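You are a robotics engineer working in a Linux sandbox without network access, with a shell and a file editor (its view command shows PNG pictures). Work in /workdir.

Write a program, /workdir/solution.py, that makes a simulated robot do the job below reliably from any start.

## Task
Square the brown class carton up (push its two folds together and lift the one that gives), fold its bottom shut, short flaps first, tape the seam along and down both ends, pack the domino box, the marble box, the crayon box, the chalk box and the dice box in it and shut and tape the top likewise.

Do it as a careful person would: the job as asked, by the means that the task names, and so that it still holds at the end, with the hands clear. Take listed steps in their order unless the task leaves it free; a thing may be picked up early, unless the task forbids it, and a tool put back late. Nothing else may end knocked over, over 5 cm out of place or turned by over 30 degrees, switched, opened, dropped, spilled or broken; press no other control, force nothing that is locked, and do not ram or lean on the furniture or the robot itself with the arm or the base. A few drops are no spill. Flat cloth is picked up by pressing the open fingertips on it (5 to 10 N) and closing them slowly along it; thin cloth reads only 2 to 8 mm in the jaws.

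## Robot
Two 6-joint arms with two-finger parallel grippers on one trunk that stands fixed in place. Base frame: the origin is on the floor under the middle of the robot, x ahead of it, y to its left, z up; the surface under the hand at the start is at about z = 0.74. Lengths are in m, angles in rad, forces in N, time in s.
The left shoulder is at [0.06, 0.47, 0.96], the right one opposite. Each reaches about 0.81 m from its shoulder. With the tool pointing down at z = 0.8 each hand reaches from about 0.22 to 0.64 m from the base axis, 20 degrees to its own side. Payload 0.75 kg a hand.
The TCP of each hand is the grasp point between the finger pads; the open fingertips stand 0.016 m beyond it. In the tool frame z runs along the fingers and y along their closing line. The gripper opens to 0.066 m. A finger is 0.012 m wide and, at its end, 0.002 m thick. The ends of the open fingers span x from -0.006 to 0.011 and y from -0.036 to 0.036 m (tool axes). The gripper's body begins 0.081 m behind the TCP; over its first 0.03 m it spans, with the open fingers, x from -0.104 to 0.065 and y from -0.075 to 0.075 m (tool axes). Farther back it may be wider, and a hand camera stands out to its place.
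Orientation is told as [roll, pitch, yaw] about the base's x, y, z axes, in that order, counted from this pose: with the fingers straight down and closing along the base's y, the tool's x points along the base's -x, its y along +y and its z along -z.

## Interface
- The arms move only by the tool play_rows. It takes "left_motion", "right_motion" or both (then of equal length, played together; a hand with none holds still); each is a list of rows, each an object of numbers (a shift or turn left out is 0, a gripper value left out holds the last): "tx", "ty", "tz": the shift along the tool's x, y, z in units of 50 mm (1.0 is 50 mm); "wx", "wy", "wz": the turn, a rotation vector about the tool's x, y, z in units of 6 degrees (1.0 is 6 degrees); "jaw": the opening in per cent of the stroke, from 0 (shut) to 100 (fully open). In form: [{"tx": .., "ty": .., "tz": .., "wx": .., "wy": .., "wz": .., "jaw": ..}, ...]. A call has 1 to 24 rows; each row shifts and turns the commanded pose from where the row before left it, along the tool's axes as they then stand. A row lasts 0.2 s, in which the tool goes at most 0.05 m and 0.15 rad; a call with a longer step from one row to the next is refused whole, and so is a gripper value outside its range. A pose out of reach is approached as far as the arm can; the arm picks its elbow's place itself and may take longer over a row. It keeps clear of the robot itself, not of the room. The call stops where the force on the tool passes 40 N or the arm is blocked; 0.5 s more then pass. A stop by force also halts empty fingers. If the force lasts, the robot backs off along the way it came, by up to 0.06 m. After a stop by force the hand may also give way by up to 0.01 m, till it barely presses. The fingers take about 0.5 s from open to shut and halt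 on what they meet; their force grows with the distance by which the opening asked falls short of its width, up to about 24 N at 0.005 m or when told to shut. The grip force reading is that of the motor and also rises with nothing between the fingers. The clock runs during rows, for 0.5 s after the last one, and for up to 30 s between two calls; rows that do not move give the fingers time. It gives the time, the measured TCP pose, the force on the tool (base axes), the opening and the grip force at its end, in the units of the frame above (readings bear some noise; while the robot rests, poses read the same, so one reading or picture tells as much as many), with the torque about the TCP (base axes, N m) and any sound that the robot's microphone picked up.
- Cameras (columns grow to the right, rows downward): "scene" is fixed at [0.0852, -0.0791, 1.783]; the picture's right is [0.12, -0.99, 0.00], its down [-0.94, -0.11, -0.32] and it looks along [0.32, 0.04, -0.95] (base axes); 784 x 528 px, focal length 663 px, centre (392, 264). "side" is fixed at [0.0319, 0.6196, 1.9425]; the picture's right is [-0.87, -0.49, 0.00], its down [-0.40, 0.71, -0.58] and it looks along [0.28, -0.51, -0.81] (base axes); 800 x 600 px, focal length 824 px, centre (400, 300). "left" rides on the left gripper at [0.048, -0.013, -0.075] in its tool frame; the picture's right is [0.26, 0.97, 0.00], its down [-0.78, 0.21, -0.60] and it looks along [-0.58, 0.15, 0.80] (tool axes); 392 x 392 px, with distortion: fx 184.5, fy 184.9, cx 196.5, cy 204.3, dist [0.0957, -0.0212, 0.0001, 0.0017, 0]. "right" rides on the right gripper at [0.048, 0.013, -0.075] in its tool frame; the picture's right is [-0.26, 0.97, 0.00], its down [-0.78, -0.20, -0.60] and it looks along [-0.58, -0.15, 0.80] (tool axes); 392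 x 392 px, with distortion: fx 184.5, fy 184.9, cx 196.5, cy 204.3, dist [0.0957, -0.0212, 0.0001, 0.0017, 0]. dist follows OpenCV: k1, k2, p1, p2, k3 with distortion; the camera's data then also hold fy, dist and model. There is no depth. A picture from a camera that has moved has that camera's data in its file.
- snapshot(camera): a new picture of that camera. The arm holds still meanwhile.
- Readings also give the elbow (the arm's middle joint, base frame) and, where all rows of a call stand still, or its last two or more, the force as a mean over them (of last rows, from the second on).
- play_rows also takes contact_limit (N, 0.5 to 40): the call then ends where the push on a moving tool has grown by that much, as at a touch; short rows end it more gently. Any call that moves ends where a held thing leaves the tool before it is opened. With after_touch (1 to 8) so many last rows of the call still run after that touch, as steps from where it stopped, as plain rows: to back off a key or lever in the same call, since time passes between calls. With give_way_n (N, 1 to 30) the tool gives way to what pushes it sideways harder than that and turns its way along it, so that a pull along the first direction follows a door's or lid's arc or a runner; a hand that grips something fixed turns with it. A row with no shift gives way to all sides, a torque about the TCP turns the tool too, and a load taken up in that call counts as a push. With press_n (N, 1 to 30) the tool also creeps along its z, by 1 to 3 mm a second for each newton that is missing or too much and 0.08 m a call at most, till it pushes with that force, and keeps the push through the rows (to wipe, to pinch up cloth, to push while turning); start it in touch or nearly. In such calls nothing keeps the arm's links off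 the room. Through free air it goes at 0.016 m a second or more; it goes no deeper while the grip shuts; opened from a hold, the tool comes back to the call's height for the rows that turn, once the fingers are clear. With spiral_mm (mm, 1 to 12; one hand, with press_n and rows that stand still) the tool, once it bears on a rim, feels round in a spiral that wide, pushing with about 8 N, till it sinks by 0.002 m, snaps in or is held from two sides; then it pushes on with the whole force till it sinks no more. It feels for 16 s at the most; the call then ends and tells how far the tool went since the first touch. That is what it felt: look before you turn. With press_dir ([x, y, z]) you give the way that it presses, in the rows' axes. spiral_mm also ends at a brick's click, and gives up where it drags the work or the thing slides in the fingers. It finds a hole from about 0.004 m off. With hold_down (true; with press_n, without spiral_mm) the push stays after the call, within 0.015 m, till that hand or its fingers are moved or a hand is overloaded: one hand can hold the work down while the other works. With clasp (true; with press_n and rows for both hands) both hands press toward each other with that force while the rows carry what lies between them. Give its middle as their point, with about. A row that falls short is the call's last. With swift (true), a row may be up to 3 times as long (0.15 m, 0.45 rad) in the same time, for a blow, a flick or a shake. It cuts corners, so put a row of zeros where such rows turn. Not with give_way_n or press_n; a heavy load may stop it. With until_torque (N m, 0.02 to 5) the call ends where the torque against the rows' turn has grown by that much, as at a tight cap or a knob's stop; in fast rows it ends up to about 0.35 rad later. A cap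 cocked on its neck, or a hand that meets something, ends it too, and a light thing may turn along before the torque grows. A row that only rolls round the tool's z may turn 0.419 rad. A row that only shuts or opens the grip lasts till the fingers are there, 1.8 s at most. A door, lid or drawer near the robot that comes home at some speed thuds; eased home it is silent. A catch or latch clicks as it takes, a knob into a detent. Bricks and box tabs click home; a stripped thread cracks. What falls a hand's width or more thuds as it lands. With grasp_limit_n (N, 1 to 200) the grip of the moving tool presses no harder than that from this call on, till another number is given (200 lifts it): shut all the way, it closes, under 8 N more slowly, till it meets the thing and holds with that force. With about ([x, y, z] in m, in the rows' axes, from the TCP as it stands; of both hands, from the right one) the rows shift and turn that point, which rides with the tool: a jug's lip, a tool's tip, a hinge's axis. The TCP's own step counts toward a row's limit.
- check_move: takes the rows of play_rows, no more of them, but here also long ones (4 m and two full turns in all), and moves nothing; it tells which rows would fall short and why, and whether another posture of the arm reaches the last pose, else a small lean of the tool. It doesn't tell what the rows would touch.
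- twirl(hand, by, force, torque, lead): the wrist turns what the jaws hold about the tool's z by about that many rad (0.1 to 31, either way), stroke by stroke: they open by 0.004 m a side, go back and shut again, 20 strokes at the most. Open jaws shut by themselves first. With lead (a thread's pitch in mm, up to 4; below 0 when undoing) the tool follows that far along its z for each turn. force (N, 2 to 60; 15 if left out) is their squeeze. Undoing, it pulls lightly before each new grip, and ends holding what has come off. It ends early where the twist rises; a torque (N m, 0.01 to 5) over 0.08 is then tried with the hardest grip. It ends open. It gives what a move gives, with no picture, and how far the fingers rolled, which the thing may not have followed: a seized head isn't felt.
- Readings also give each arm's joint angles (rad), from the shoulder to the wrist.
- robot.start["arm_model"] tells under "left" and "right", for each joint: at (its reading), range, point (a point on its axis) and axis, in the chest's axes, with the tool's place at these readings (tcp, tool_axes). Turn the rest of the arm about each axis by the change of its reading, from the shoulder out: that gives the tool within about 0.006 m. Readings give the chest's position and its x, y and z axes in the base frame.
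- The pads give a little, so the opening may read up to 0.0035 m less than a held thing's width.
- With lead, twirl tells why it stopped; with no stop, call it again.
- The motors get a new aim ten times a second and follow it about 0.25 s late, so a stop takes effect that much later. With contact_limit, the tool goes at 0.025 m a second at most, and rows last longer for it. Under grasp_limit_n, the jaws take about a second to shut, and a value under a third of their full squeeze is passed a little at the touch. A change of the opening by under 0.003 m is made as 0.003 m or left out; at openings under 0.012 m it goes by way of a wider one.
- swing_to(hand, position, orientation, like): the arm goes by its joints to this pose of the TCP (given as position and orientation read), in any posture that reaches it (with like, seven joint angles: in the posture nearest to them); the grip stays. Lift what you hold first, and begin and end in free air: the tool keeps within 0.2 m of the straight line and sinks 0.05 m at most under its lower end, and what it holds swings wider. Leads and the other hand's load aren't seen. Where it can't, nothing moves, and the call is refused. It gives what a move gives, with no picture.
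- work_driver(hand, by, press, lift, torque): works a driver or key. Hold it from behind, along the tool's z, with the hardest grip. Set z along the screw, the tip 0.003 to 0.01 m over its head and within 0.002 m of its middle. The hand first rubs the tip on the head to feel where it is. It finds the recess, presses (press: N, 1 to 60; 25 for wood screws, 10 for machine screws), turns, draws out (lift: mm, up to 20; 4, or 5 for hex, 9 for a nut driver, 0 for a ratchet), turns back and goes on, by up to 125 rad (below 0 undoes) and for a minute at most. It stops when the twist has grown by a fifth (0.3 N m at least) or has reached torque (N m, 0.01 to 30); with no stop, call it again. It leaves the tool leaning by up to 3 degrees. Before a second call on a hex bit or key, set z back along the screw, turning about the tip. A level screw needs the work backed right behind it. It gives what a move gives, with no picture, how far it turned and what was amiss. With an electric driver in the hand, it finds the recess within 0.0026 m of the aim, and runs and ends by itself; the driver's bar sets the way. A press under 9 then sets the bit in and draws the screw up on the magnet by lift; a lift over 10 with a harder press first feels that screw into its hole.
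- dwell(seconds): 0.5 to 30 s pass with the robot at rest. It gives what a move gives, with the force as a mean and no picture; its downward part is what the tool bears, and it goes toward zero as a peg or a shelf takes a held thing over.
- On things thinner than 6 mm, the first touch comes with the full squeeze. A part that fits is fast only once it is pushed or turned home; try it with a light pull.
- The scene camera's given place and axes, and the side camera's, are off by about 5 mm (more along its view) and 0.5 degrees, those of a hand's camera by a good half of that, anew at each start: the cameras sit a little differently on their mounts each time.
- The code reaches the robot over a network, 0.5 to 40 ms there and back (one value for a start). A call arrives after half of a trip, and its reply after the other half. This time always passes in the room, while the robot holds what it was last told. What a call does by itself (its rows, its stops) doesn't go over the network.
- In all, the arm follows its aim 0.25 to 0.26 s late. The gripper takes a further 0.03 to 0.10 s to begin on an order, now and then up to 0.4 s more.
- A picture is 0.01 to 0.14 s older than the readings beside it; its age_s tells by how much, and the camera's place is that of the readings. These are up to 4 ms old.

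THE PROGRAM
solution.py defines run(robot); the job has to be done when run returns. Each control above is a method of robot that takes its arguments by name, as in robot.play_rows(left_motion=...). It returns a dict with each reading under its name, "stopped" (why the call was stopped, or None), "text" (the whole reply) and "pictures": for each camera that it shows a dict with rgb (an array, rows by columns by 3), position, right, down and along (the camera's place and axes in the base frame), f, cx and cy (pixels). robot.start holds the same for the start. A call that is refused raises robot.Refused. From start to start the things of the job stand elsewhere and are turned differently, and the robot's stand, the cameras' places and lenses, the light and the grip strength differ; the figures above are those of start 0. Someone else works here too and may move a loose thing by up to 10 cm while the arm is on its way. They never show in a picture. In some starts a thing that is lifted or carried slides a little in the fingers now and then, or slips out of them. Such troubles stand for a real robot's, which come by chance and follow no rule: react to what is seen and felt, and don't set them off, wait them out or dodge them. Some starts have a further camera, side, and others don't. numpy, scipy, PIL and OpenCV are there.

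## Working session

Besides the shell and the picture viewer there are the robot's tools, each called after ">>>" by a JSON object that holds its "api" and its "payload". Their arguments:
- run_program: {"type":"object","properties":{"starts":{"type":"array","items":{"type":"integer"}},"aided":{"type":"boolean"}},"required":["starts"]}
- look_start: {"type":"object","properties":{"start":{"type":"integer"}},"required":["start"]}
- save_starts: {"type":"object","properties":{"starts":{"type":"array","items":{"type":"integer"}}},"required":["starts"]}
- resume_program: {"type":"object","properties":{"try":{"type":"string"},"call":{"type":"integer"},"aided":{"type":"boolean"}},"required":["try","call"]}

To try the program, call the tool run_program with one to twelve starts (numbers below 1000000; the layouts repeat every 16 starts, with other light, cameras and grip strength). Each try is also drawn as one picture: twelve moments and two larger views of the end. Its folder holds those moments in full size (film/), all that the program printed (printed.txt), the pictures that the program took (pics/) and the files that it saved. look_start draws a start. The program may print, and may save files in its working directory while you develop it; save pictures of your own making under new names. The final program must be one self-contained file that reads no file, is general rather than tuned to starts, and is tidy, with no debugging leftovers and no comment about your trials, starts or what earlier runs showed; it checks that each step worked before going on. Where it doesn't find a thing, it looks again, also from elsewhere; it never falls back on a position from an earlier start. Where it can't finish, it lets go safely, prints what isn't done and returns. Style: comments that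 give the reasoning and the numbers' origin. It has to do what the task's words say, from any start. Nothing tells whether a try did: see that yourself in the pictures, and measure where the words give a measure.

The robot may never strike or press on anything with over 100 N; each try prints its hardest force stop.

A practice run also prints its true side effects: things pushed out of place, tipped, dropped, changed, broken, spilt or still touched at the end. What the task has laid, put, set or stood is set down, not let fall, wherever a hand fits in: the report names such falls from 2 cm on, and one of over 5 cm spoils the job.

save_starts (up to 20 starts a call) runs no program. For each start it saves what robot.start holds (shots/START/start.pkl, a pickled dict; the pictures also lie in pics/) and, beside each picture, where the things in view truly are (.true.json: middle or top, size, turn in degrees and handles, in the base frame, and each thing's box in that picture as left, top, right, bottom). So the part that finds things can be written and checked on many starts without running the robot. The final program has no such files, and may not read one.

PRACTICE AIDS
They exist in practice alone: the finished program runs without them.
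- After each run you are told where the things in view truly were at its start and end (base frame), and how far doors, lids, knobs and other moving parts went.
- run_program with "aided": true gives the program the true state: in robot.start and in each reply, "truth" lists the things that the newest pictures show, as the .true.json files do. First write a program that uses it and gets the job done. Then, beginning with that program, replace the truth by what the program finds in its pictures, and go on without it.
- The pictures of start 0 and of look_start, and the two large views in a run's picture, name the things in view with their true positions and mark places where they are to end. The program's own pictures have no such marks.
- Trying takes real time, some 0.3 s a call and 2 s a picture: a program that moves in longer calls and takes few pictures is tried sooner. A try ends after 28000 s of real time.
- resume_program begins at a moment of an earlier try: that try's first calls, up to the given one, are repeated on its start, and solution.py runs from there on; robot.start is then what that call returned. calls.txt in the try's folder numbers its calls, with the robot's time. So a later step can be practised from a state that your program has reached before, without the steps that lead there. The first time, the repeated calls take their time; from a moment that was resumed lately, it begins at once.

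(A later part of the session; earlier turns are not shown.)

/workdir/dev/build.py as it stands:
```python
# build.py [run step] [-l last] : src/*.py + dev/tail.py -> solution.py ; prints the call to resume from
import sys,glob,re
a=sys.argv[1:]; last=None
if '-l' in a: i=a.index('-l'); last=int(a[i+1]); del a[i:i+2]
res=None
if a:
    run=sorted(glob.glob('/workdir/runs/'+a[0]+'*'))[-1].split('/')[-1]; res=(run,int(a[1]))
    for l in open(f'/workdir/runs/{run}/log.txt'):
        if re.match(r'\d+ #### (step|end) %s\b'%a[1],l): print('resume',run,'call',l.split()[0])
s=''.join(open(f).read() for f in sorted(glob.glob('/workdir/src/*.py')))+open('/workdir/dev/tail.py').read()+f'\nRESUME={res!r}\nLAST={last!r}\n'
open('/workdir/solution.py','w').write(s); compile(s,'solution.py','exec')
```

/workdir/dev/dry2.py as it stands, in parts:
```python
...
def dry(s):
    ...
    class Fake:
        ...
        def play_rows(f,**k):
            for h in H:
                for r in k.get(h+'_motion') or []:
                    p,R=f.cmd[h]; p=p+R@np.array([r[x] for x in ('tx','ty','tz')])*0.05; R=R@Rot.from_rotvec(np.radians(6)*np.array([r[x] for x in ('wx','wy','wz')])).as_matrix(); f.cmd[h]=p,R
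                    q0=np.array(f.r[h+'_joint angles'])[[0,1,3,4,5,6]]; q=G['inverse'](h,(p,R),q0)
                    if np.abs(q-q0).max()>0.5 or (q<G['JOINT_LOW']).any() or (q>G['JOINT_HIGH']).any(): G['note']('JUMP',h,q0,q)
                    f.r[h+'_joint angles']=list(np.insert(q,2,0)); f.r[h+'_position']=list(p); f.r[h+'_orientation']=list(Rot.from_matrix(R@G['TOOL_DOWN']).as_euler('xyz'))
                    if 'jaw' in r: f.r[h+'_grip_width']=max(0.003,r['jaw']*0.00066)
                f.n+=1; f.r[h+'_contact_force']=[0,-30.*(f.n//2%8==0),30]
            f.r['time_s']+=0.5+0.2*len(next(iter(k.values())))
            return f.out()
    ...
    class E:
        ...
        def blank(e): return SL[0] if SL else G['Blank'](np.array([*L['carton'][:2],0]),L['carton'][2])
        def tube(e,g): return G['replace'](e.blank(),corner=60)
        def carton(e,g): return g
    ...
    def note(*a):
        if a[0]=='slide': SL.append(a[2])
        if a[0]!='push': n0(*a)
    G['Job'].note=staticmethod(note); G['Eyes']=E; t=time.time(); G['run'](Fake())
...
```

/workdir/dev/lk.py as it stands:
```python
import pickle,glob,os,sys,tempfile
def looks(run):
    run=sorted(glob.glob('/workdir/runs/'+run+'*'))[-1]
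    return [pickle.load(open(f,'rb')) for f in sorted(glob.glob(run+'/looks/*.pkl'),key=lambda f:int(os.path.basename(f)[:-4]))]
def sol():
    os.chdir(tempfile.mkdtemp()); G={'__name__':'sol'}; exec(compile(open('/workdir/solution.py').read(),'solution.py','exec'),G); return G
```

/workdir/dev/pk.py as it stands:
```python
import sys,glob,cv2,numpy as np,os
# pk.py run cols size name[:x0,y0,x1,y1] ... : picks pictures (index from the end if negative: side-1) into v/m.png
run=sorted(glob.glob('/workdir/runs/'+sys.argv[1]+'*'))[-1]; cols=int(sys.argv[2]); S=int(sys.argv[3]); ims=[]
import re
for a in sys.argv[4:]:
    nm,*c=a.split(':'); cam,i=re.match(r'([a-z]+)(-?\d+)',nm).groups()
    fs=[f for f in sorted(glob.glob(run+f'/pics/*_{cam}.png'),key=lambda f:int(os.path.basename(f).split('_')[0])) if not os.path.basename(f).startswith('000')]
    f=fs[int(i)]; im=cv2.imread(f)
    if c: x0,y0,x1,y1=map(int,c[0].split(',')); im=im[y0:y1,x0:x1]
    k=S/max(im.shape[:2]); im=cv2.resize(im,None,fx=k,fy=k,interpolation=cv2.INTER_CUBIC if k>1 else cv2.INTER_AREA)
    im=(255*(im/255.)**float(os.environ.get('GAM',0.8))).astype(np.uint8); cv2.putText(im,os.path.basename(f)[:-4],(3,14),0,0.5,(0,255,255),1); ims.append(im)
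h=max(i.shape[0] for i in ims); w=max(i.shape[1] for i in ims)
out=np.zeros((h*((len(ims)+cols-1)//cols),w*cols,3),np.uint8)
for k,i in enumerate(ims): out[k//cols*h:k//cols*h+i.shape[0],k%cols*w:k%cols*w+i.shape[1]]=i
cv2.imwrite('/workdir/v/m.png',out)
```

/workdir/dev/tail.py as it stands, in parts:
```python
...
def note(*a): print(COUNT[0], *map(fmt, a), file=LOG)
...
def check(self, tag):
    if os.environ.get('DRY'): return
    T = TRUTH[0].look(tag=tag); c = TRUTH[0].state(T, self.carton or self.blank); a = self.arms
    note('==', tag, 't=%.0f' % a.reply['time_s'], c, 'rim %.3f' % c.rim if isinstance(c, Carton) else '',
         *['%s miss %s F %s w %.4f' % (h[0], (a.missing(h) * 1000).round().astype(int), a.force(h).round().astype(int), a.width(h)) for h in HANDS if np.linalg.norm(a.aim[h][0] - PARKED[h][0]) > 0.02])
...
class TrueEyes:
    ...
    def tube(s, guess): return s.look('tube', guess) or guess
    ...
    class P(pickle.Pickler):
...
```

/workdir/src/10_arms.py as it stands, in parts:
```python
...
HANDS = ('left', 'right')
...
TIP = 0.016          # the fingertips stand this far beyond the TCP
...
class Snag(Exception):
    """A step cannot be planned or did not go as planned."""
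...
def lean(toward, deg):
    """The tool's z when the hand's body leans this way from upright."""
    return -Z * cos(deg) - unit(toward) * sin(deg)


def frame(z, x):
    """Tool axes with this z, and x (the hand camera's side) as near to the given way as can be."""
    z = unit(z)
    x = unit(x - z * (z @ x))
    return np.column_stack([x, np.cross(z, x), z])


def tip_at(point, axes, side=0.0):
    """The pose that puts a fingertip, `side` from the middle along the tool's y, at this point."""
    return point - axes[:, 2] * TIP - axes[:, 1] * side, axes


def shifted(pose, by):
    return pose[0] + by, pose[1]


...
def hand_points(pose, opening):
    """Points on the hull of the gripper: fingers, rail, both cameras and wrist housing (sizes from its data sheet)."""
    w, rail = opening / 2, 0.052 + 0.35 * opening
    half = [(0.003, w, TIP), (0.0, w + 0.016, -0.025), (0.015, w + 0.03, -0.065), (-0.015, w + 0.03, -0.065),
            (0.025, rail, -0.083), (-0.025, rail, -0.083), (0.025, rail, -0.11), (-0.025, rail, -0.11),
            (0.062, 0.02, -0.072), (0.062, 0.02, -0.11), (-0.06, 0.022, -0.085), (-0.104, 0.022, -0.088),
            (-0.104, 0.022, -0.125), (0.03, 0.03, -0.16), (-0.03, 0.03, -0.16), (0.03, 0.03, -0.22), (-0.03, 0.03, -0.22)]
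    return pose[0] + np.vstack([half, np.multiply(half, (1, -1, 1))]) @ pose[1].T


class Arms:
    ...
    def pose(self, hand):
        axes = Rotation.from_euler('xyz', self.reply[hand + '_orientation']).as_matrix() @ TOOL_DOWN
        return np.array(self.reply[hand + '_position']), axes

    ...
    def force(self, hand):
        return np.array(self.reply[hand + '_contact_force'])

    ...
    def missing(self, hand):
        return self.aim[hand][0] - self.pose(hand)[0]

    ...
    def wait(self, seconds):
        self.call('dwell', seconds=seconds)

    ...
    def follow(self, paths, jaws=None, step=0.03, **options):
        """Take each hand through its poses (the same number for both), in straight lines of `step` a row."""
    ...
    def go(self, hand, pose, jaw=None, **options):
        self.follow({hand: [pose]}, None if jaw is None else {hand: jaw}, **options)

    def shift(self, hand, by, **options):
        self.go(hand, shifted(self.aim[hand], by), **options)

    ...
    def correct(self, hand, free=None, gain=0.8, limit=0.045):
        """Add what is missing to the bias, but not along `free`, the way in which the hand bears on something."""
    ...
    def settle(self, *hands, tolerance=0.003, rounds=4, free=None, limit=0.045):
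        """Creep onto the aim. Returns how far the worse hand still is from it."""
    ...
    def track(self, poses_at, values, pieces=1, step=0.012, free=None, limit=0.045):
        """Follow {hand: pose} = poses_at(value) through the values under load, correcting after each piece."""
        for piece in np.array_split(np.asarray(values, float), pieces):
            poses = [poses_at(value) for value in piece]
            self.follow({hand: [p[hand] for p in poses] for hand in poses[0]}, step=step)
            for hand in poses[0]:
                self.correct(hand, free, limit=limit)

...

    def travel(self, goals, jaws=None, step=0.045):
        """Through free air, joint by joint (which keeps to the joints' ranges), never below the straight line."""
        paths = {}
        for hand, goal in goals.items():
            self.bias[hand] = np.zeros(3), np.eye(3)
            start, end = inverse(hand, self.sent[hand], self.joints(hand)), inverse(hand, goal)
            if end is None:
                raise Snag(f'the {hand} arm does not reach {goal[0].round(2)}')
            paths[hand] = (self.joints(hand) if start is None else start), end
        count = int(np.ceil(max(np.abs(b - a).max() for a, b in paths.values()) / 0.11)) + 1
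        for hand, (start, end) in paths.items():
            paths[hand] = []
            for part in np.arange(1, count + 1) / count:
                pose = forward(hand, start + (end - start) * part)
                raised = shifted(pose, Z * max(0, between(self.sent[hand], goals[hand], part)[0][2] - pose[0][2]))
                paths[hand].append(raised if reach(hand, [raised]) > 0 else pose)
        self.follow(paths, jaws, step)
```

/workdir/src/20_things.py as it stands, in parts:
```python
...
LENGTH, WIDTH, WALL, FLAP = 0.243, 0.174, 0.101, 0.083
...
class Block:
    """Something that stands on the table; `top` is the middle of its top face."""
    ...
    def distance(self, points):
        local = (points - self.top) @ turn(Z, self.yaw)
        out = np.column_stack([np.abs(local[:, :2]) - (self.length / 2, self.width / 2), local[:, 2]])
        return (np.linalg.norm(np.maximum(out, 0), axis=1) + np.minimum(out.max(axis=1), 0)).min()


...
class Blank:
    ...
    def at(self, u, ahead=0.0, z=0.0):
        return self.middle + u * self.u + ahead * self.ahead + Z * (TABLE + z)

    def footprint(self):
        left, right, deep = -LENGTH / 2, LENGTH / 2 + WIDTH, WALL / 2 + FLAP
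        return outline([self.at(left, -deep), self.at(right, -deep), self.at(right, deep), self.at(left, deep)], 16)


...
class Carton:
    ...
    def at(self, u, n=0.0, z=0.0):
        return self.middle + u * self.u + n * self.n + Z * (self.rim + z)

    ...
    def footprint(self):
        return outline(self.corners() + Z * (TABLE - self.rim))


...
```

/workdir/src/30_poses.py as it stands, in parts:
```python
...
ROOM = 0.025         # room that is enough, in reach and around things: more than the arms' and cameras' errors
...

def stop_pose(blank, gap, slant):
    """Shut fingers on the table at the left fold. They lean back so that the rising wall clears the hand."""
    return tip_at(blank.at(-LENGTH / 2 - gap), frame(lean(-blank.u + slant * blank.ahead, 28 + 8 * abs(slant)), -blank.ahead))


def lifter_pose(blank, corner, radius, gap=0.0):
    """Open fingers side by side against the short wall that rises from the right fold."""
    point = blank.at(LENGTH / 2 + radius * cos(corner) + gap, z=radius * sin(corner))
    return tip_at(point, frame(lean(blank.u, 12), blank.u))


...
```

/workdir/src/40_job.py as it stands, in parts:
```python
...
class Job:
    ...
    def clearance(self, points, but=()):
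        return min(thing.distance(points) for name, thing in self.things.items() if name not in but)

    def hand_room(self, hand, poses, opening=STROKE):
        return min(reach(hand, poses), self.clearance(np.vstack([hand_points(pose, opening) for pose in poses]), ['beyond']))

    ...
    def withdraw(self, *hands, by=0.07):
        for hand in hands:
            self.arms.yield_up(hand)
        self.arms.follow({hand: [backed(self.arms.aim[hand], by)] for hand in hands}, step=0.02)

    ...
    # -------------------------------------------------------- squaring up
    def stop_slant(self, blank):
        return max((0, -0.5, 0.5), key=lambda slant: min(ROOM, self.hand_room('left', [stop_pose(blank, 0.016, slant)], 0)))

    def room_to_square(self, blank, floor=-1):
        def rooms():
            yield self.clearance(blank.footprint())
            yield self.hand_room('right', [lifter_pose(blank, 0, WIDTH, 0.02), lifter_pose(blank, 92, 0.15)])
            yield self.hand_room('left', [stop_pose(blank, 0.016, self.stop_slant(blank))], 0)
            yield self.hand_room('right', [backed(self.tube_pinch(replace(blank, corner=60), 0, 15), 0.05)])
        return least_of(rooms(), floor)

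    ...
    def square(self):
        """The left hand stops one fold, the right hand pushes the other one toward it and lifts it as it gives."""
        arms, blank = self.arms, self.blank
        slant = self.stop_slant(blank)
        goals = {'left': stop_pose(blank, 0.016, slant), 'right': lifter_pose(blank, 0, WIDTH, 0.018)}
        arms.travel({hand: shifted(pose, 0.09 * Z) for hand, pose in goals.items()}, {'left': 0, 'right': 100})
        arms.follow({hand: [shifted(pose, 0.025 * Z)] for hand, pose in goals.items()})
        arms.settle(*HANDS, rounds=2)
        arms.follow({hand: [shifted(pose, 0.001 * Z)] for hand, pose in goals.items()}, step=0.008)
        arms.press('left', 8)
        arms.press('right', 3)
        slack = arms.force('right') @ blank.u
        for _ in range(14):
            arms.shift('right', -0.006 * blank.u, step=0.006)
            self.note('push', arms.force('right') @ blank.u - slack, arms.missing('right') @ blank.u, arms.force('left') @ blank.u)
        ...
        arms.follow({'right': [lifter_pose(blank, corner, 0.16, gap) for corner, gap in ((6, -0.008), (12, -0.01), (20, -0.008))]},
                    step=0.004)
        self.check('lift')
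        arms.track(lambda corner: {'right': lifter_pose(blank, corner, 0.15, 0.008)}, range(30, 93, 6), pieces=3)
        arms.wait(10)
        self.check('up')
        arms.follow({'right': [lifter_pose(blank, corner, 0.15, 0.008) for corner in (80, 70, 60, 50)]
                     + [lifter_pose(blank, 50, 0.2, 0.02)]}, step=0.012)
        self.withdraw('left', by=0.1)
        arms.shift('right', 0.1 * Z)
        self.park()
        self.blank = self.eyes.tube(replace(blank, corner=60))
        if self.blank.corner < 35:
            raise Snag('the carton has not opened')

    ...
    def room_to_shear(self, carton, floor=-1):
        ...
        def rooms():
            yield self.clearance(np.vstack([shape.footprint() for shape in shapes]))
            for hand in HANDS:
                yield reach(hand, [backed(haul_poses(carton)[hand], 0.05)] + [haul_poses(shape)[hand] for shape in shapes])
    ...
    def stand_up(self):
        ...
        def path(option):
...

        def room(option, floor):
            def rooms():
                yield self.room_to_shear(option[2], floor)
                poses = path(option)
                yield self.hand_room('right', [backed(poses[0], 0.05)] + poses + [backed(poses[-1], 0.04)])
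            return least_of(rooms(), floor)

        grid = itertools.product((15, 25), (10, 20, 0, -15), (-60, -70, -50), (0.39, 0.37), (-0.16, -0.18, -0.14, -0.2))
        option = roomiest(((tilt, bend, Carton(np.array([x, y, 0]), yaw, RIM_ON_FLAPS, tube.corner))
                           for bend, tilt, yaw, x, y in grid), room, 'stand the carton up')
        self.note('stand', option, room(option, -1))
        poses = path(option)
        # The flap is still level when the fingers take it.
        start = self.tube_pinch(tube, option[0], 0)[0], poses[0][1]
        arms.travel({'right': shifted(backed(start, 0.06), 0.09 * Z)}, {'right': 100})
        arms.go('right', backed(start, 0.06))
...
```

View /workdir/v/m.png

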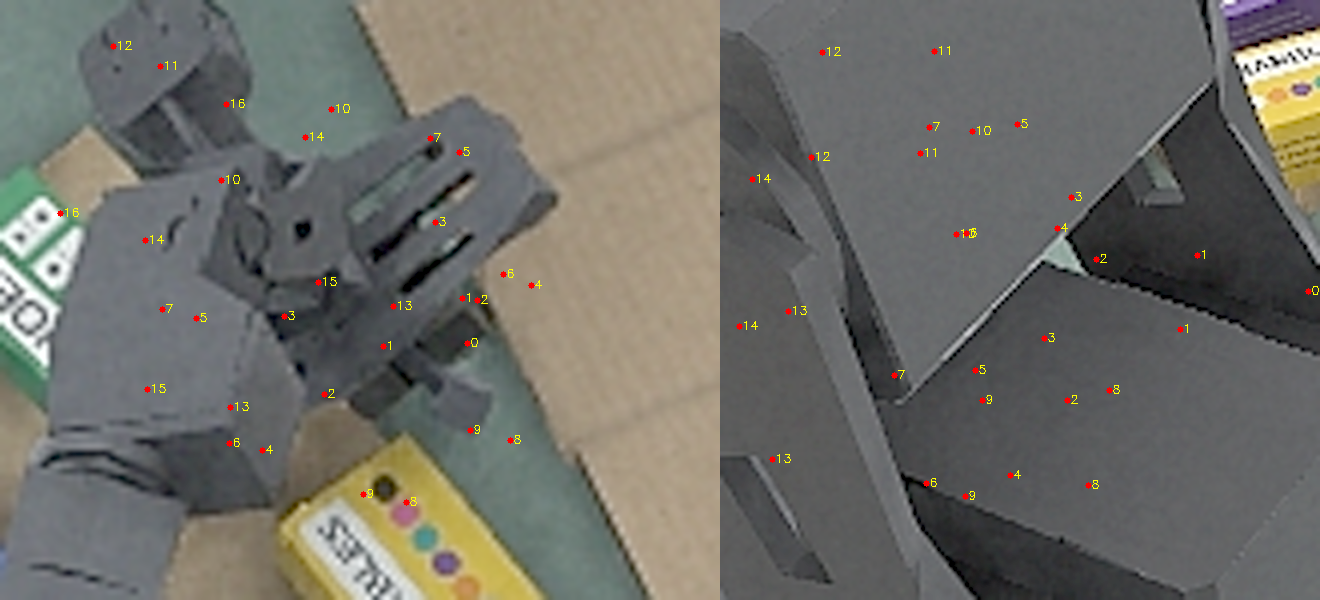

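```bash
cd /workdir; cat > dev/ed.py <<'E'
import glob
def sub(a,b,n=1):
    "replace in whichever src file holds the text"
    hit=[f for f in glob.glob('/workdir/src/*.py')+['/workdir/dev/tail.py'] if a in open(f).read()]
    assert len(hit)==1,(len(hit),a[:80]); s=open(hit[0]).read(); assert n==0 or s.count(a)==n,(s.count(a),a[:80]); open(hit[0],'w').write(s.replace(a,b))
def swap(start,end,new):
    "replace from the text start up to (not including) the text end"
    hit=[f for f in glob.glob('/workdir/src/*.py')+['/workdir/dev/tail.py'] if start in open(f).read()]
    assert len(hit)==1,(len(hit),start); s=open(hit[0]).read(); assert s.count(start)==1,start; i=s.index(start); j=s.index(end,i+1) if end else len(s); open(hit[0],'w').write(s[:i]+new+s[j:])
E
python3 - <<'E'
import sys; sys.path.insert(0,'/workdir/dev'); from ed import *
sub("w, rail = opening / 2, 0.052 + 0.35 * opening","w, rail = opening / 2, 0.075")
sub("28 + 8 * abs(slant)), -blank.ahead)","20 + 3 * abs(slant)), -blank.ahead)")
sub("lifter_pose(blank, 92, 0.15)])","lifter_pose(blank, 74, 0.15)])")
sub("replace(blank, corner=60), 0, 15)","replace(blank, corner=45), 0, 25)")
sub("""    def travel(self""",'''    def touch_down(self, *hands):
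        """Sink onto what is just below. Friction in the joints is steady on the way, so a rise in force is the touch."""
        self.follow({hand: [shifted(self.aim[hand], -0.006 * Z)] for hand in hands}, step=0.006)
        free = {hand: self.force(hand)[2] for hand in hands}
        for _ in range(12):
            sinking = [hand for hand in hands if self.force(hand)[2] - free[hand] < 3]
            if not sinking:
                return
            self.follow({hand: [shifted(self.aim[hand], -0.003 * Z)] for hand in sinking})
        raise Snag('nothing was felt under the hand')

    def travel(self''')
swap("        arms.follow({hand: [shifted(pose, 0.025 * Z)]","        self.withdraw('left', by=0.1)",'''        arms.follow({hand: [shifted(pose, 0.02 * Z)] for hand, pose in goals.items()})
        arms.settle(*HANDS, rounds=2)
        arms.touch_down(*HANDS)
        self.note('down', arms.pose('left')[0], arms.force('left'), arms.pose('right')[0], arms.force('right'))
        inward = {'left': blank.u, 'right': -blank.u}
        for _ in range(12):
            arms.follow({hand: [shifted(arms.aim[hand], 0.005 * inward[hand])] for hand in HANDS})
            self.note('push', *[(arms.force(hand) @ inward[hand], arms.force(hand)[2], arms.missing(hand) @ inward[hand], arms.pose(hand)[0][2]) for hand in HANDS])
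            if min(-arms.force(hand) @ inward[hand] for hand in HANDS) > 11:
                break
        else:
            raise Snag('the folds were not felt between the hands')
        # The right fingers now tell where the carton is; their pads' inner faces stand 0.006 m off the TCP.
        tip = arms.pose('right')[0] + TIP * arms.pose('right')[1][:, 2]
        blank = replace(blank, middle=blank.middle + blank.u * ((tip - blank.at(LENGTH / 2 + WIDTH + 0.003)) @ blank.u))
        arms.shift('right', 0.03 * Z - 0.008 * blank.u, step=0.004)
        self.check('lift')
        arms.bias['right'] = np.zeros(3), arms.bias['right'][1]
        arms.track(lambda corner: {'right': lifter_pose(blank, corner, 0.15, 0.008)}, range(20, 75, 6), pieces=3)
        self.check('up')
        arms.wait(20)
        arms.follow({'right': [lifter_pose(blank, corner, 0.15, 0.008) for corner in (65, 55, 45, 35)]
                     + [lifter_pose(blank, 35, 0.2, 0.01)]}, step=0.012)
''')
sub("self.eyes.tube(replace(blank, corner=60))","self.eyes.tube(replace(blank, corner=45))")
sub("if self.blank.corner < 35:","if self.blank.corner < 30:")
sub("grid = itertools.product((15, 25), (10","grid = itertools.product((20, 30), (10")
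E
sed -i "s/corner=60)/corner=45)/; s/\[0,-30.\*(f.n\/\/2%8==0),30\]/[0,(30 if h=='left' else -30)*(f.n\/\/2%8==0),30*(f.n\/\/2%5==0)]/" dev/dry2.py; sed -i "s/if a\[0\]!='push'/if a[0] not in('push','down')/" dev/dry2.py; sed -i "s/f.n+=1; f.r\[h+'_contact_force'\]=.*/f.n+=1; f.r[h+'_contact_force']=[0,(30 if h=='left' else -30)*(f.n\/\/2%8==0),10*f.n]/" dev/dry2.py; python3 dev/build.py; W=230 python3 dev/dry2.py
```

```text
failed 2 Snag('the folds were not felt between the hands')
0 0s FAILED Snag('the folds were not felt between the hands') square:655 < run:986
failed 2 Snag('the left arm does not reach [ 0.44 -0.09  0.77]')
1 0s slide B(0.469,-0.177 y-106.0 c0) B(0.425,-0.180 y-100.0 c0) -0.013 0.030 | JUMP left [0.92  1.196 0.582 0.153 1.015 0.716] [0.926 1.228 0.518 0.148 1.046 0.728] | JUMP left [0.926 1.228 0.518 0.148 1.046 0.728] [0.932 1.268 0.438 
failed 2 Snag('the folds were not felt between the hands')
2 2s slide B(0.398,-0.167 y-92.0 c0) B(0.395,-0.140 y-80.0 c0) 0.015 0.025 | FAILED Snag('the folds were not felt between the hands') square:655 < run:986
failed 2 Snag('the folds were not felt between the hands')
3 0s slide B(0.429,-0.060 y-119.0 c0) B(0.440,-0.020 y-105.0 c0) -0.031 0.030 | FAILED Snag('the folds were not felt between the hands') square:655 < run:986
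failed 2 Snag('the folds were not felt between the hands')
4 1s slide B(0.433,-0.125 y-82.0 c0) B(0.410,-0.090 y-100.0 c0) -0.015 0.022 | FAILED Snag('the folds were not felt between the hands') square:655 < run:986
failed 2 Snag('the left arm does not reach [ 0.4  -0.11  0.77]')
5 1s slide B(0.368,-0.253 y-68.0 c0) B(0.395,-0.190 y-90.0 c0) -0.134 0.029 | JUMP left [0.975 1.209 0.549 0.217 1.1   0.903] [0.979 1.254 0.46  0.211 1.143 0.919] | JUMP left [0.979 1.254 0.46  0.211 1.143 0.919] [0.984 1.325 0.315 0.
failed 2 Snag('the folds were not felt between the hands')
6 0s FAILED Snag('the folds were not felt between the hands') square:655 < run:986
failed 2 Snag('the folds were not felt between the hands')
7 1s slide B(0.358,-0.093 y-81.0 c0) B(0.440,-0.030 y-95.0 c0) 0.007 0.025 | FAILED Snag('the folds were not felt between the hands') square:655 < run:986
failed 2 Snag('the folds were not felt between the hands')
8 1s slide B(0.438,-0.160 y-100.0 c0) B(0.410,-0.100 y-100.0 c0) -0.008 0.026 | FAILED Snag('the folds were not felt between the hands') square:655 < run:986
failed 2 Snag('the folds were not felt between the hands')
9 1s slide B(0.410,-0.146 y-70.0 c0) B(0.380,-0.130 y-95.0 c0) -0.022 0.020 | FAILED Snag('the folds were not felt between the hands') square:655 < run:986
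failed 2 Snag('the folds were not felt between the hands')
10 2s slide B(0.470,-0.203 y-63.0 c0) B(0.380,-0.180 y-90.0 c0) -0.083 0.024 | FAILED Snag('the folds were not felt between the hands') square:655 < run:986
failed 2 Snag('the folds were not felt between the hands')
11 1s slide B(0.430,-0.120 y-102.0 c0) B(0.455,-0.120 y-110.0 c0) 0.006 0.016 | JUMP left [0.794 1.203 0.57  0.258 1.082 0.384] [0.801 1.223 0.529 0.253 1.1   0.398] | JUMP left [0.801 1.223 0.529 0.253 1.1   0.398] [0.809 1.246 0.481 0
failed 2 Snag('the left arm does not reach [ 0.39 -0.07  0.77]')
12 1s slide B(0.396,-0.161 y-101.0 c0) B(0.380,-0.170 y-95.0 c0) 0.005 0.015 | JUMP left [0.898 1.2   0.575 0.371 1.255 0.686] [0.904 1.235 0.505 0.367 1.286 0.705] | JUMP left [0.904 1.235 0.505 0.367 1.286 0.705] [0.91  1.28  0.412 0.
failed 2 Snag('the folds were not felt between the hands')
13 0s slide B(0.411,-0.038 y-62.0 c0) B(0.395,-0.040 y-75.0 c0) -0.028 0.026 | FAILED Snag('the folds were not felt between the hands') square:655 < run:986
failed 2 Snag('the folds were not felt between the hands')
14 1s slide B(0.387,-0.141 y-107.0 c0) B(0.410,-0.130 y-95.0 c0) -0.028 0.015 | FAILED Snag('the folds were not felt between the hands') square:655 < run:986
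failed 2 Snag('the folds were not felt between the hands')
15 1s slide B(0.442,-0.091 y-98.0 c0) B(0.410,-0.070 y-100.0 c0) 0.003 0.019 | FAILED Snag('the folds were not felt between the hands') square:655 < run:986
```

```bash
cd /workdir; python3 - <<'E'
import sys; sys.path.insert(0,'/workdir/dev'); from ed import *
swap("        inward = {'left': blank.u","        else:\n            raise Snag('the folds","""        for _ in range(16):
            arms.shift('right', -0.006 * blank.u)
            self.note('push', *[(arms.force(hand) @ blank.u, arms.force(hand)[2], arms.missing(hand) @ blank.u, arms.pose(hand)[0][2]) for hand in HANDS])
            if arms.force('right') @ blank.u > 14:
                break
""")
sub("stop_pose(blank, 0.016, slant)","stop_pose(blank, 0.012, slant)",0)
sub("stop_pose(blank, 0.016, self","stop_pose(blank, 0.012, self")
E
sed -i "s/f.n+=1; f.r\[h+'_contact_force'\]=.*/f.n+=1; f.r[h+'_contact_force']=[0,-30*(f.n%6==0),10*f.n]/" dev/dry2.py; python3 dev/build.py; W=200 python3 dev/dry2.py | sed 's/slide B([^)]*)//'
```

```text
0 1s stand (0 30 C(0.370,-0.160 y-60.0 c45)) 0.025 | bench C(0.390,-0.150 y-35.0 c90) 0.035
1 1s  B(0.440,-0.150 y-100.0 c0) -0.015 0.026 | stand (10 30 C(0.370,-0.160 y-60.0 c45)) 0.025 | bench C(0.390,-0.150 y-35.0 c90) 0.035
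2 1s  B(0.395,-0.140 y-80.0 c0) 0.015 0.026 | stand (0 30 C(0.370,-0.160 y-60.0 c45)) 0.025 | bench C(0.390,-0.150 y-35.0 c90) 0.035
3 1s  B(0.440,-0.020 y-105.0 c0) -0.031 0.030 | stand (10 30 C(0.370,-0.160 y-60.0 c45)) 0.025 | bench C(0.390,-0.150 y-35.0 c90) 0.035
4 2s  B(0.410,-0.090 y-100.0 c0) -0.015 0.022 | stand (10 30 C(0.370,-0.160 y-60.0 c45)) 0.025 | bench C(0.390,-0.150 y-35.0 c90) 0.035
5 2s  B(0.395,-0.190 y-90.0 c0) -0.134 0.029 | stand (0 30 C(0.370,-0.160 y-60.0 c45)) 0.025 | bench C(0.390,-0.150 y-35.0 c90) 0.035
6 1s stand (10 30 C(0.370,-0.160 y-60.0 c45)) 0.025 | bench C(0.390,-0.150 y-35.0 c90) 0.035
7 1s  B(0.440,-0.030 y-95.0 c0) 0.007 0.025 | stand (10 30 C(0.370,-0.160 y-60.0 c45)) 0.025 | bench C(0.390,-0.150 y-35.0 c90) 0.035
8 1s  B(0.440,-0.100 y-105.0 c0) -0.008 0.027 | stand (10 30 C(0.370,-0.160 y-60.0 c45)) 0.025 | bench C(0.390,-0.150 y-35.0 c90) 0.035
9 2s  B(0.380,-0.130 y-95.0 c0) -0.022 0.021 | stand (10 30 C(0.370,-0.160 y-60.0 c45)) 0.025 | bench C(0.390,-0.150 y-35.0 c90) 0.035
10 2s  B(0.380,-0.170 y-90.0 c0) -0.083 0.024 | stand (0 30 C(0.390,-0.160 y-50.0 c45)) 0.021 | bench C(0.390,-0.150 y-35.0 c90) 0.035
11 2s  B(0.455,-0.120 y-110.0 c0) 0.006 0.016 | stand (10 30 C(0.370,-0.160 y-60.0 c45)) 0.025 | bench C(0.390,-0.150 y-35.0 c90) 0.035
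12 3s  B(0.440,-0.160 y-90.0 c0) 0.005 0.015 | stand (10 20 C(0.370,-0.180 y-50.0 c45)) 0.005 | bench C(0.370,-0.180 y-35.0 c90) 0.019
13 1s  B(0.395,-0.040 y-75.0 c0) -0.028 0.028 | stand (10 30 C(0.370,-0.160 y-60.0 c45)) 0.025 | bench C(0.390,-0.150 y-35.0 c90) 0.035
14 2s  B(0.410,-0.130 y-95.0 c0) -0.028 0.015 | stand (10 30 C(0.390,-0.180 y-50.0 c45)) 0.010 | bench C(0.390,-0.150 y-35.0 c90) 0.027
15 2s  B(0.410,-0.070 y-100.0 c0) 0.003 0.019 | stand (10 30 C(0.370,-0.160 y-60.0 c45)) 0.025 | bench C(0.390,-0.150 y-35.0 c90) 0.035
```

>>> {"api": "run_program", "payload": {"starts": [12], "aided": true}}

```text
start 12: the program ran to its end; ended at 96 s after 58 calls; force stops 0; side effects: none; picture: runs/057_start12/film.png
truly, at the start (base frame, m): domino box middle [0.512, 0.089, 0.767], turned 15.0 degrees; brown class carton inside top [0.352, -0.153, 0.828], turned -101.0 degrees; marble box middle [0.389, 0.036, 0.768], turned 8.0 degrees; crayon box middle [0.355, 0.203, 0.763], turned 10.0 degrees; chalk box middle [0.492, 0.187, 0.762], turned 17.0 degrees; dice box middle [0.375, 0.119, 0.765], turned 14.0 degrees; brown class carton left wall middle [0.402, -0.128, 0.749], turned to 2.0 degrees (shut 90.0, open 0.0); brown class carton left bottom flap middle [0.314, -0.11, 0.749], turned to 0.0 degrees (shut 90.0, open 0.0); brown class carton front bottom flap middle [0.304, -0.144, 0.742], turned to 0.0 degrees (shut 90.0, open 0.0); brown class carton left top flap middle [0.491, -0.145, 0.749], turned to 0.0 degrees (shut 90.0, open 0.0); brown class carton back wall middle [0.363, -0.329, 0.752], turned to 178.0 degrees (shut 90.0, open 0.0); brown class carton front top flap middle [0.488, -0.18, 0.742], turned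 to 0.0 degrees (shut 90.0, open 0.0); brown class carton back bottom flap middle [0.27, -0.31, 0.752], turned to 0.0 degrees (shut 90.0, open 0.0); brown class carton back top flap middle [0.455, -0.347, 0.752], turned to 0.0 degrees (shut 90.0, open 0.0); brown class carton right wall middle [0.356, -0.363, 0.745], turned to 2.0 degrees (shut 90.0, open 0.0); brown class carton right bottom flap middle [0.267, -0.346, 0.745], turned to -0.0 degrees (shut 90.0, open 0.0)
truly, at the end (base frame, m): brown class carton middle [0.441, -0.147, 0.742], turned -91.0 degrees; domino box middle [0.512, 0.089, 0.767], turned 15.0 degrees; brown class carton inside top [0.396, -0.146, 0.828], turned -91.0 degrees; marble box middle [0.385, 0.044, 0.768], turned 14.0 degrees; crayon box middle [0.355, 0.203, 0.763], turned 10.0 degrees; chalk box middle [0.491, 0.187, 0.762], turned 17.0 degrees; dice box middle [0.375, 0.12, 0.765], turned 14.0 degrees; brown class carton front bottom flap middle [0.347, -0.146, 0.742], turned to 0.1 degrees (shut 90.0, open 0.0); brown class carton left bottom flap middle [0.351, -0.111, 0.749], turned to 0.0 degrees (shut 90.0, open 0.0); brown class carton back bottom flap middle [0.344, -0.316, 0.752], turned to 0.0 degrees (shut 90.0, open 0.0); brown class carton left wall middle [0.441, -0.112, 0.749], turned to 2.0 degrees (shut 90.0, open 0.0); brown class carton right bottom flap middle [0.348, -0.351, 0.745], turned to 0.0 degrees (shut 90.0, open 0.0); brown class carton back wall middle [0.438, -0.317, 0.752], turned to 178.0 degrees (shut 90.0, open 0.0); brown class carton right wall middle [0.438, -0.352, 0.745], turned to 2.0 degrees (shut 90.0, open 0.0); brown class carton front top flap middle [0.534, -0.148, 0.742], turned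 to 0.0 degrees (shut 90.0, open 0.0); brown class carton left top flap middle [0.531, -0.113, 0.749], turned to 0.0 degrees (shut 90.0, open 0.0)
truly, parts that move: brown class carton left wall turns from 90 (shut) to 0 (open) degrees: 2 at the start, 2 to 2 on the way, 2 at the end; brown class carton left bottom flap turns from 90 (shut) to 0 (open) degrees: 0 at the start, 0 to 0 on the way, 0 at the end; brown class carton front bottom flap turns from 90 (shut) to 0 (open) degrees: 0 at the start, 0 to 0.1 on the way, 0.1 at the end; brown class carton left top flap turns from 90 (shut) to 0 (open) degrees: 0 at the start, 0 to 0 on the way, 0 at the end; brown class carton back wall turns from 90 (shut) to 0 (open) degrees: 178 at the start, 178 to 178 on the way, 178 at the end; brown class carton front top flap turns from 90 (shut) to 0 (open) degrees: 0 at the start, 0 to 0 on the way, 0 at the end; brown class carton back bottom flap turns from 90 (shut) to 0 (open) degrees: 0 at the start, 0 to 0 on the way, 0 at the end; brown class carton back top flap turns from 90 (shut) to 0 (open) degrees: 0 at the start, 0 to 0 on the way, 0 at the end
failed 3 Snag('the right hand has no flap in its fingers')
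```

```bash
cd /workdir; for r in runs/057*; do echo $r; cut -c1-190 $r/log.txt; done
```

```text
runs/057_start12
0 #### step 0 survey t=0
5 #### step 1 make_room t=7
6 eyes blank B(0.396,-0.161 y-101.0 c0)
6 slide B(0.396,-0.161 y-101.0 c0) B(0.440,-0.160 y-90.0 c0) 0.005 0.015
17 eyes blank B(0.437,-0.164 y-89.0 c0)
17 #### step 2 square t=25
28 down [ 0.436 -0.027  0.759] [-2.2  1.5  4.6] [ 0.442 -0.481  0.758] [-3.4 -0.8 10.4]
29 push (-0.938 3.900 -0.002 0.759) (3.714 14.800 -0.006 0.758)
30 push (-1.238 3.100 -0.002 0.758) (6.319 18.600 -0.012 0.758)
31 push (-0.926 3.700 -0.002 0.758) (8.611 21.100 -0.018 0.758)
32 push (-0.026 2.900 -0.002 0.758) (10.395 18.800 -0.024 0.758)
33 push (-0.217 3.600 -0.002 0.758) (12.672 22.400 -0.030 0.758)
34 push (-0.107 3.100 -0.002 0.758) (16.784 20.300 -0.036 0.758)
36 == lift t=45 B(0.440,-0.144 y-90.7 c2)  l miss [-2  2 -3] F [0 0 3] w 0.0000 r miss [ 3  2 10] F [ 1  0 -2] w 0.0661
40 == up t=51 B(0.440,-0.145 y-90.7 c2)  l miss [-1  2 -3] F [-1 -2  3] w 0.0000 r miss [0 1 0] F [ 2  1 -2] w 0.0661
50 eyes tube B(0.441,-0.147 y-91.0 c45)
50 #### step 3 stand_up t=84
50 stand (10 20 C(0.370,-0.180 y-50.0 c45 L0 R0 N0 F0)) 0.005
57 FAILED Snag('the right hand has no flap in its fingers') pinch:593 < stand_up:726 < run:985
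58 == failed t=96 B(0.440,-0.145 y-90.7 c2)  r miss [1 0 2] F [ 0 -1  2] w 0.0000
```

```bash
cd /workdir; python3 - <<'E'
import sys; sys.path.insert(0,'/workdir/dev'); from ed import *
swap("        for _ in range(16):\n            arms.shift('right'","        else:\n            raise Snag('the folds","""        # Fingertips that drag on the table would wedge there, so they travel just over it.
        arms.aim['right'] = shifted(goals['right'], Z * (arms.pose('right')[0][2] + 0.005 - goals['right'][0][2]))
        arms.go('right', arms.aim['right'])
        arms.settle('right', tolerance=0.002, rounds=3)
        slack = arms.force('right') @ blank.u
        for _ in range(16):
            arms.shift('right', -0.006 * blank.u)
            self.note('push', *[(arms.force(hand) @ blank.u, arms.force(hand)[2], arms.missing(hand) @ blank.u, arms.pose(hand)[0][2]) for hand in HANDS])
            if arms.force('right') @ blank.u - max(slack, 0) > 10:
                break
            arms.correct('right', free=blank.u)
""")
from lk import *; globals().update(sol())
for d in looks('057'):
    t=d['truth']['marble box']; b=Block(np.array(t['centre'])+Z*.019,t['yaw'],.075,.054); P=hand_points(d['poses']['left'],d['widths']['left'])
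    k=np.argmin([b.distance(p[None]) for p in P]); print(d['call'],d['tag'],t['centre'],t['yaw'],round(b.distance(P),3),k,P[k])
E
python3 dev/build.py 057 2
```

```text
2 goods [0.389, 0.036, 0.768] 8.0 0.575 17 [0.218 0.519 1.104]
4 gun [0.389, 0.036, 0.768] 8.0 0.575 17 [0.217 0.519 1.103]
6 blank [0.389, 0.036, 0.768] 8.0 0.575 17 [0.217 0.519 1.103]
17 blank [0.389, 0.036, 0.768] 8.0 0.574 17 [0.216 0.518 1.103]
36 lift [0.388, 0.037, 0.768] 8.0 0.02 1 [ 0.436 -0.003  0.775]
40 up [0.388, 0.037, 0.768] 9.0 0.02 2 [0.42  0.024 0.807]
50 tube [0.385, 0.044, 0.768] 14.0 0.568 17 [0.217 0.516 1.104]
58 failed [0.385, 0.044, 0.768] 14.0 0.568 17 [0.216 0.516 1.103]
resume 057_start12 call 17
```

```bash
cd /workdir; python3 - <<'E'
import sys; sys.path.insert(0,'/workdir/dev'); from ed import *
swap("    half = [(0.003, w, TIP)","    return pose[0] + np.vstack([half",'''    finger = [(x * back / 0.08, w + 0.002 + 0.45 * back, TIP - back) for back in (0, 0.015, 0.03, 0.045, 0.06, 0.08) for x in (-0.018, 0.018)]
    half = finger + [(0.025, rail, -0.083), (-0.025, rail, -0.083), (0.025, rail, -0.11), (-0.025, rail, -0.11),
                     (0.062, 0.02, -0.072), (0.062, 0.02, -0.11), (-0.06, 0.022, -0.085), (-0.104, 0.022, -0.088),
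                     (-0.104, 0.022, -0.125), (0.03, 0.03, -0.16), (-0.03, 0.03, -0.16), (0.03, 0.03, -0.22), (-0.03, 0.03, -0.22)]
''')
swap("def stop_pose(","def lifter_pose",'''def stop_pose(blank, ahead):
    """Shut fingers on the table at the left fold. They lean back so that the rising wall clears the hand."""
    return tip_at(blank.at(-LENGTH / 2 - 0.012, ahead), frame(lean(-blank.u, 20), -blank.ahead))


''')
swap("    def stop_slant(","    def room_to_square",'''    def stop_for(self, blank):
        return max((stop_pose(blank, ahead) for ahead in (0, -0.015, 0.015, -0.028, 0.028)),
                   key=lambda pose: min(ROOM, self.hand_room('left', [pose], 0)))

''')
sub("self.hand_room('left', [stop_pose(blank, 0.012, self.stop_slant(blank))], 0)","self.hand_room('left', [self.stop_for(blank)], 0)")
sub("yield self.clearance(blank.footprint())","yield self.clearance(blank.footprint()) + 0.012")
sub("        slant = self.stop_slant(blank)\n","")
sub("stop_pose(blank, 0.012, slant)","self.stop_for(blank)")
sub("        self.withdraw('left', by=0.1)\n        arms.shift('right', 0.1 * Z)\n","        arms.follow({hand: [shifted(arms.aim[hand], 0.1 * Z)] for hand in HANDS}, step=0.015)\n")
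sub("yield self.clearance(np.vstack([shape.footprint() for shape in shapes]))","yield self.clearance(np.vstack([shape.footprint() for shape in shapes])) + 0.005")
E
python3 dev/build.py; W=200 python3 dev/dry2.py 0 9 10 11 12 14| sed 's/slide B([^)]*)//'
```

```text
failed 2 Snag('the folds were not felt between the hands')
0 0s FAILED Snag('the folds were not felt between the hands') square:660 < run:990
failed 2 Snag('the folds were not felt between the hands')
9 2s  B(0.380,-0.130 y-95.0 c0) -0.022 0.019 | FAILED Snag('the folds were not felt between the hands') square:660 < run:990
failed 2 Snag('the folds were not felt between the hands')
10 2s  B(0.380,-0.170 y-85.0 c0) -0.071 0.021 | FAILED Snag('the folds were not felt between the hands') square:660 < run:990
11 2s  B(0.380,-0.100 y-95.0 c0) -0.001 0.015 | stand (10 30 C(0.370,-0.160 y-60.0 c45)) 0.028 | bench C(0.390,-0.150 y-35.0 c90) 0.035
failed 2 Snag('the folds were not felt between the hands')
12 2s  B(0.380,-0.190 y-95.0 c0) 0.007 0.015 | FAILED Snag('the folds were not felt between the hands') square:660 < run:990
failed 2 Snag('the folds were not felt between the hands')
14 2s  B(0.410,-0.150 y-105.0 c0) -0.016 0.015 | FAILED Snag('the folds were not felt between the hands') square:660 < run:990
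```

>>> {"api": "run_program", "payload": {"starts": [12], "aided": true}}

```text
start 12: the program ran to its end; ended at 55 s after 48 calls; force stops 1, the hardest at 42 N; side effects: class carton right is still touched; class carton back is still touched; class carton left is still touched; picture: runs/058_start12/film.png
truly, at the start (base frame, m): domino box middle [0.512, 0.089, 0.767], turned 15.0 degrees; brown class carton inside top [0.352, -0.153, 0.828], turned -101.0 degrees; marble box middle [0.389, 0.036, 0.768], turned 8.0 degrees; crayon box middle [0.355, 0.203, 0.763], turned 10.0 degrees; chalk box middle [0.492, 0.187, 0.762], turned 17.0 degrees; dice box middle [0.375, 0.119, 0.765], turned 14.0 degrees; brown class carton left wall middle [0.402, -0.128, 0.749], turned to 2.0 degrees (shut 90.0, open 0.0); brown class carton left bottom flap middle [0.314, -0.11, 0.749], turned to 0.0 degrees (shut 90.0, open 0.0); brown class carton front bottom flap middle [0.304, -0.144, 0.742], turned to 0.0 degrees (shut 90.0, open 0.0); brown class carton left top flap middle [0.491, -0.145, 0.749], turned to 0.0 degrees (shut 90.0, open 0.0); brown class carton back wall middle [0.363, -0.329, 0.752], turned to 178.0 degrees (shut 90.0, open 0.0); brown class carton front top flap middle [0.488, -0.18, 0.742], turned to 0.0 degrees (shut 90.0, open 0.0); brown class carton back bottom flap middle [0.27, -0.31, 0.752], turned to 0.0 degrees (shut 90.0, open 0.0); brown class carton back top flap middle [0.455, -0.347, 0.752], turned to 0.0 degrees (shut 90.0, open 0.0); brown class carton right wall middle [0.356, -0.363, 0.745], turned to 2.0 degrees (shut 90.0, open 0.0); brown class carton right bottom flap middle [0.267, -0.346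, 0.745], turned to -0.0 degrees (shut 90.0, open 0.0)
truly, at the end (base frame, m): brown class carton middle [0.414, -0.159, 0.743], turned -101.0 degrees; domino box middle [0.512, 0.089, 0.767], turned 15.0 degrees; brown class carton inside top [0.371, -0.15, 0.83], turned -101.0 degrees; marble box middle [0.389, 0.036, 0.768], turned 8.0 degrees; crayon box middle [0.355, 0.203, 0.763], turned 10.0 degrees; chalk box middle [0.492, 0.187, 0.762], turned 17.0 degrees; dice box middle [0.375, 0.119, 0.765], turned 14.0 degrees; brown class carton left wall middle [0.427, -0.095, 0.808], turned to 47.5 degrees (shut 90.0, open 0.0); brown class carton right wall middle [0.38, -0.334, 0.807], turned to 47.5 degrees (shut 90.0, open 0.0); brown class carton left bottom flap middle [0.339, -0.078, 0.809], turned to 0.0 degrees (shut 90.0, open 0.0); brown class carton back wall middle [0.393, -0.27, 0.873], turned to 132.5 degrees (shut 90.0, open 0.0); brown class carton left top flap middle [0.515, -0.113, 0.808], turned to 0.0 degrees (shut 90.0, open 0.0); brown class carton right bottom flap middle [0.292, -0.316, 0.807], turned to 0.1 degrees (shut 90.0, open 0.0); brown class carton right top flap middle [0.469, -0.351, 0.807], turned to 0.1 degrees (shut 90.0, open 0.0); brown class carton back bottom flap middle [0.301, -0.252, 0.873], turned to 0.0 degrees (shut 90.0, open 0.0); brown class carton front bottom flap middle [0.322, -0.141, 0.743], turned to 0.1 degrees (shut 90.0, open 0.0)
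truly, parts that move: brown class carton left wall turns from 90 (shut) to 0 (open) degrees: 2 at the start, 2 to 47.6 on the way, 47.5 at the end; brown class carton left bottom flap turns from 90 (shut) to 0 (open) degrees: 0 at the start, 0 to 0 on the way, 0 at the end; brown class carton front bottom flap turns from 90 (shut) to 0 (open) degrees: 0 at the start, 0 to 0.1 on the way, 0.1 at the end; brown class carton left top flap turns from 90 (shut) to 0 (open) degrees: 0 at the start, 0 to 0 on the way, 0 at the end; brown class carton back wall turns from 90 (shut) to 0 (open) degrees: 178 at the start, 132.4 to 178 on the way, 132.5 at the end; brown class carton front top flap turns from 90 (shut) to 0 (open) degrees: 0 at the start, 0 to 0 on the way, 0 at the end; brown class carton back bottom flap turns from 90 (shut) to 0 (open) degrees: 0 at the start, 0 to 0 on the way, 0 at the end; brown class carton back top flap turns from 90 (shut) to 0 (open) degrees: 0 at the start, 0 to 0 on the way, 0 at the end
failed 2 Snag('stopped in row 7 (right hand): the force on the tool passed its limit at 42 N (the readings are from after the stop); the commanded pose is now the measured one')
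```

```bash
cd /workdir; for r in runs/058*; do echo $r; cut -c1-190 $r/log.txt; done
```

```text
runs/058_start12
0 #### step 0 survey t=0
5 #### step 1 make_room t=7
6 eyes blank B(0.396,-0.161 y-101.0 c0)
6 slide B(0.396,-0.161 y-101.0 c0) B(0.380,-0.190 y-95.0 c0) 0.007 0.015
16 eyes blank B(0.382,-0.195 y-98.0 c0)
16 #### step 2 square t=23
28 down [ 0.401 -0.056  0.754] [-4.2  6.   4.4] [ 0.337 -0.509  0.758] [-0.3 -2.2  6.1]
32 push (-4.353 5.700 0.001 0.754) (0.710 -0.900 -0.001 0.763)
33 push (-4.874 5.400 0.001 0.754) (0.613 -2.100 -0.000 0.763)
34 push (-3.913 5.900 0.001 0.754) (0.599 -2.000 -0.001 0.763)
35 push (-4.777 5.100 0.001 0.754) (-0.758 -1.600 -0.002 0.762)
36 push (-4.438 5.800 0.001 0.754) (0.583 -1.600 -0.002 0.763)
37 push (-4.876 5.400 0.001 0.754) (0.698 -0.600 -0.001 0.763)
38 push (-5.301 4.900 0.001 0.754) (1.306 -1.200 -0.002 0.763)
39 push (-1.903 3.300 0.001 0.754) (2.083 -2.200 -0.005 0.763)
40 push (-4.588 5.100 0.004 0.754) (4.626 -1.600 -0.007 0.763)
41 push (-6.299 5.900 0.008 0.754) (6.748 -0.900 -0.009 0.763)
42 push (-6.325 8.400 0.010 0.754) (7.478 -1.100 -0.013 0.763)
43 push (-8.376 8.900 0.014 0.754) (10.845 0.200 -0.014 0.763)
45 == lift t=51 B(0.411,-0.160 y-100.8 c10)  l miss [-21 -14  -3] F [-1  9  7] w 0.0000 r miss [ 4 16  3] F [ -2 -10  -1] w 0.0661
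47   !! stopped in row 7 (right hand): the force on the tool passed its limit at 42 N (the readings are from after the stop); the commanded pose is now the measured one
47 FAILED Snag('stopped in row 7 (right hand): the force on the tool passed its limit at 42 N (the readings are from after the stop); the commanded pose is now the measured one') play:248 < 
48 == failed t=55 B(0.415,-0.156 y-101.1 c48)  l miss [0 0 0] F [-2  4  2] w 0.0000 r miss [0 0 0] F [-1 -2  0] w 0.0661
```

```bash
cd /workdir; ls runs/058_start12/pics runs/058_start12/film | tr '\n' ' '; python3 dev/pk.py 058 1 900 scene-1:250,150,700,450; python3 - <<'E'
import cv2,glob,numpy as np
a=cv2.imread('/workdir/v/m.png'); b=cv2.imread('/workdir/runs/058_start12/film.png'); print(b.shape); h=b.shape[0]
b=b[int(h*0.55):]; b=cv2.resize(b,(900,int(b.shape[0]*900/b.shape[1])),interpolation=cv2.INTER_AREA); cv2.imwrite('/workdir/v/m.png',np.vstack([a,b]))
E
```

```text
runs/058_start12/film: 00_0s.png 01_4s.png 02_7s.png 03_18s.png 04_23s.png 05_28s.png 06_34s.png 07_39s.png 08_44s.png 09_51s.png 10_55s.png 11_55s.png  runs/058_start12/pics: 000_left.json 000_left.png 000_right.json 000_right.png 000_scene.json 000_scene.png 000_side.json 000_side.png 002_scene.json 002_scene.png 004_right.json 004_right.png 006_scene.json 006_scene.png 018_scene.json 018_scene.png 052_scene.json 052_scene.png 055_scene.json 055_scene.png (1000, 1280, 3)
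```

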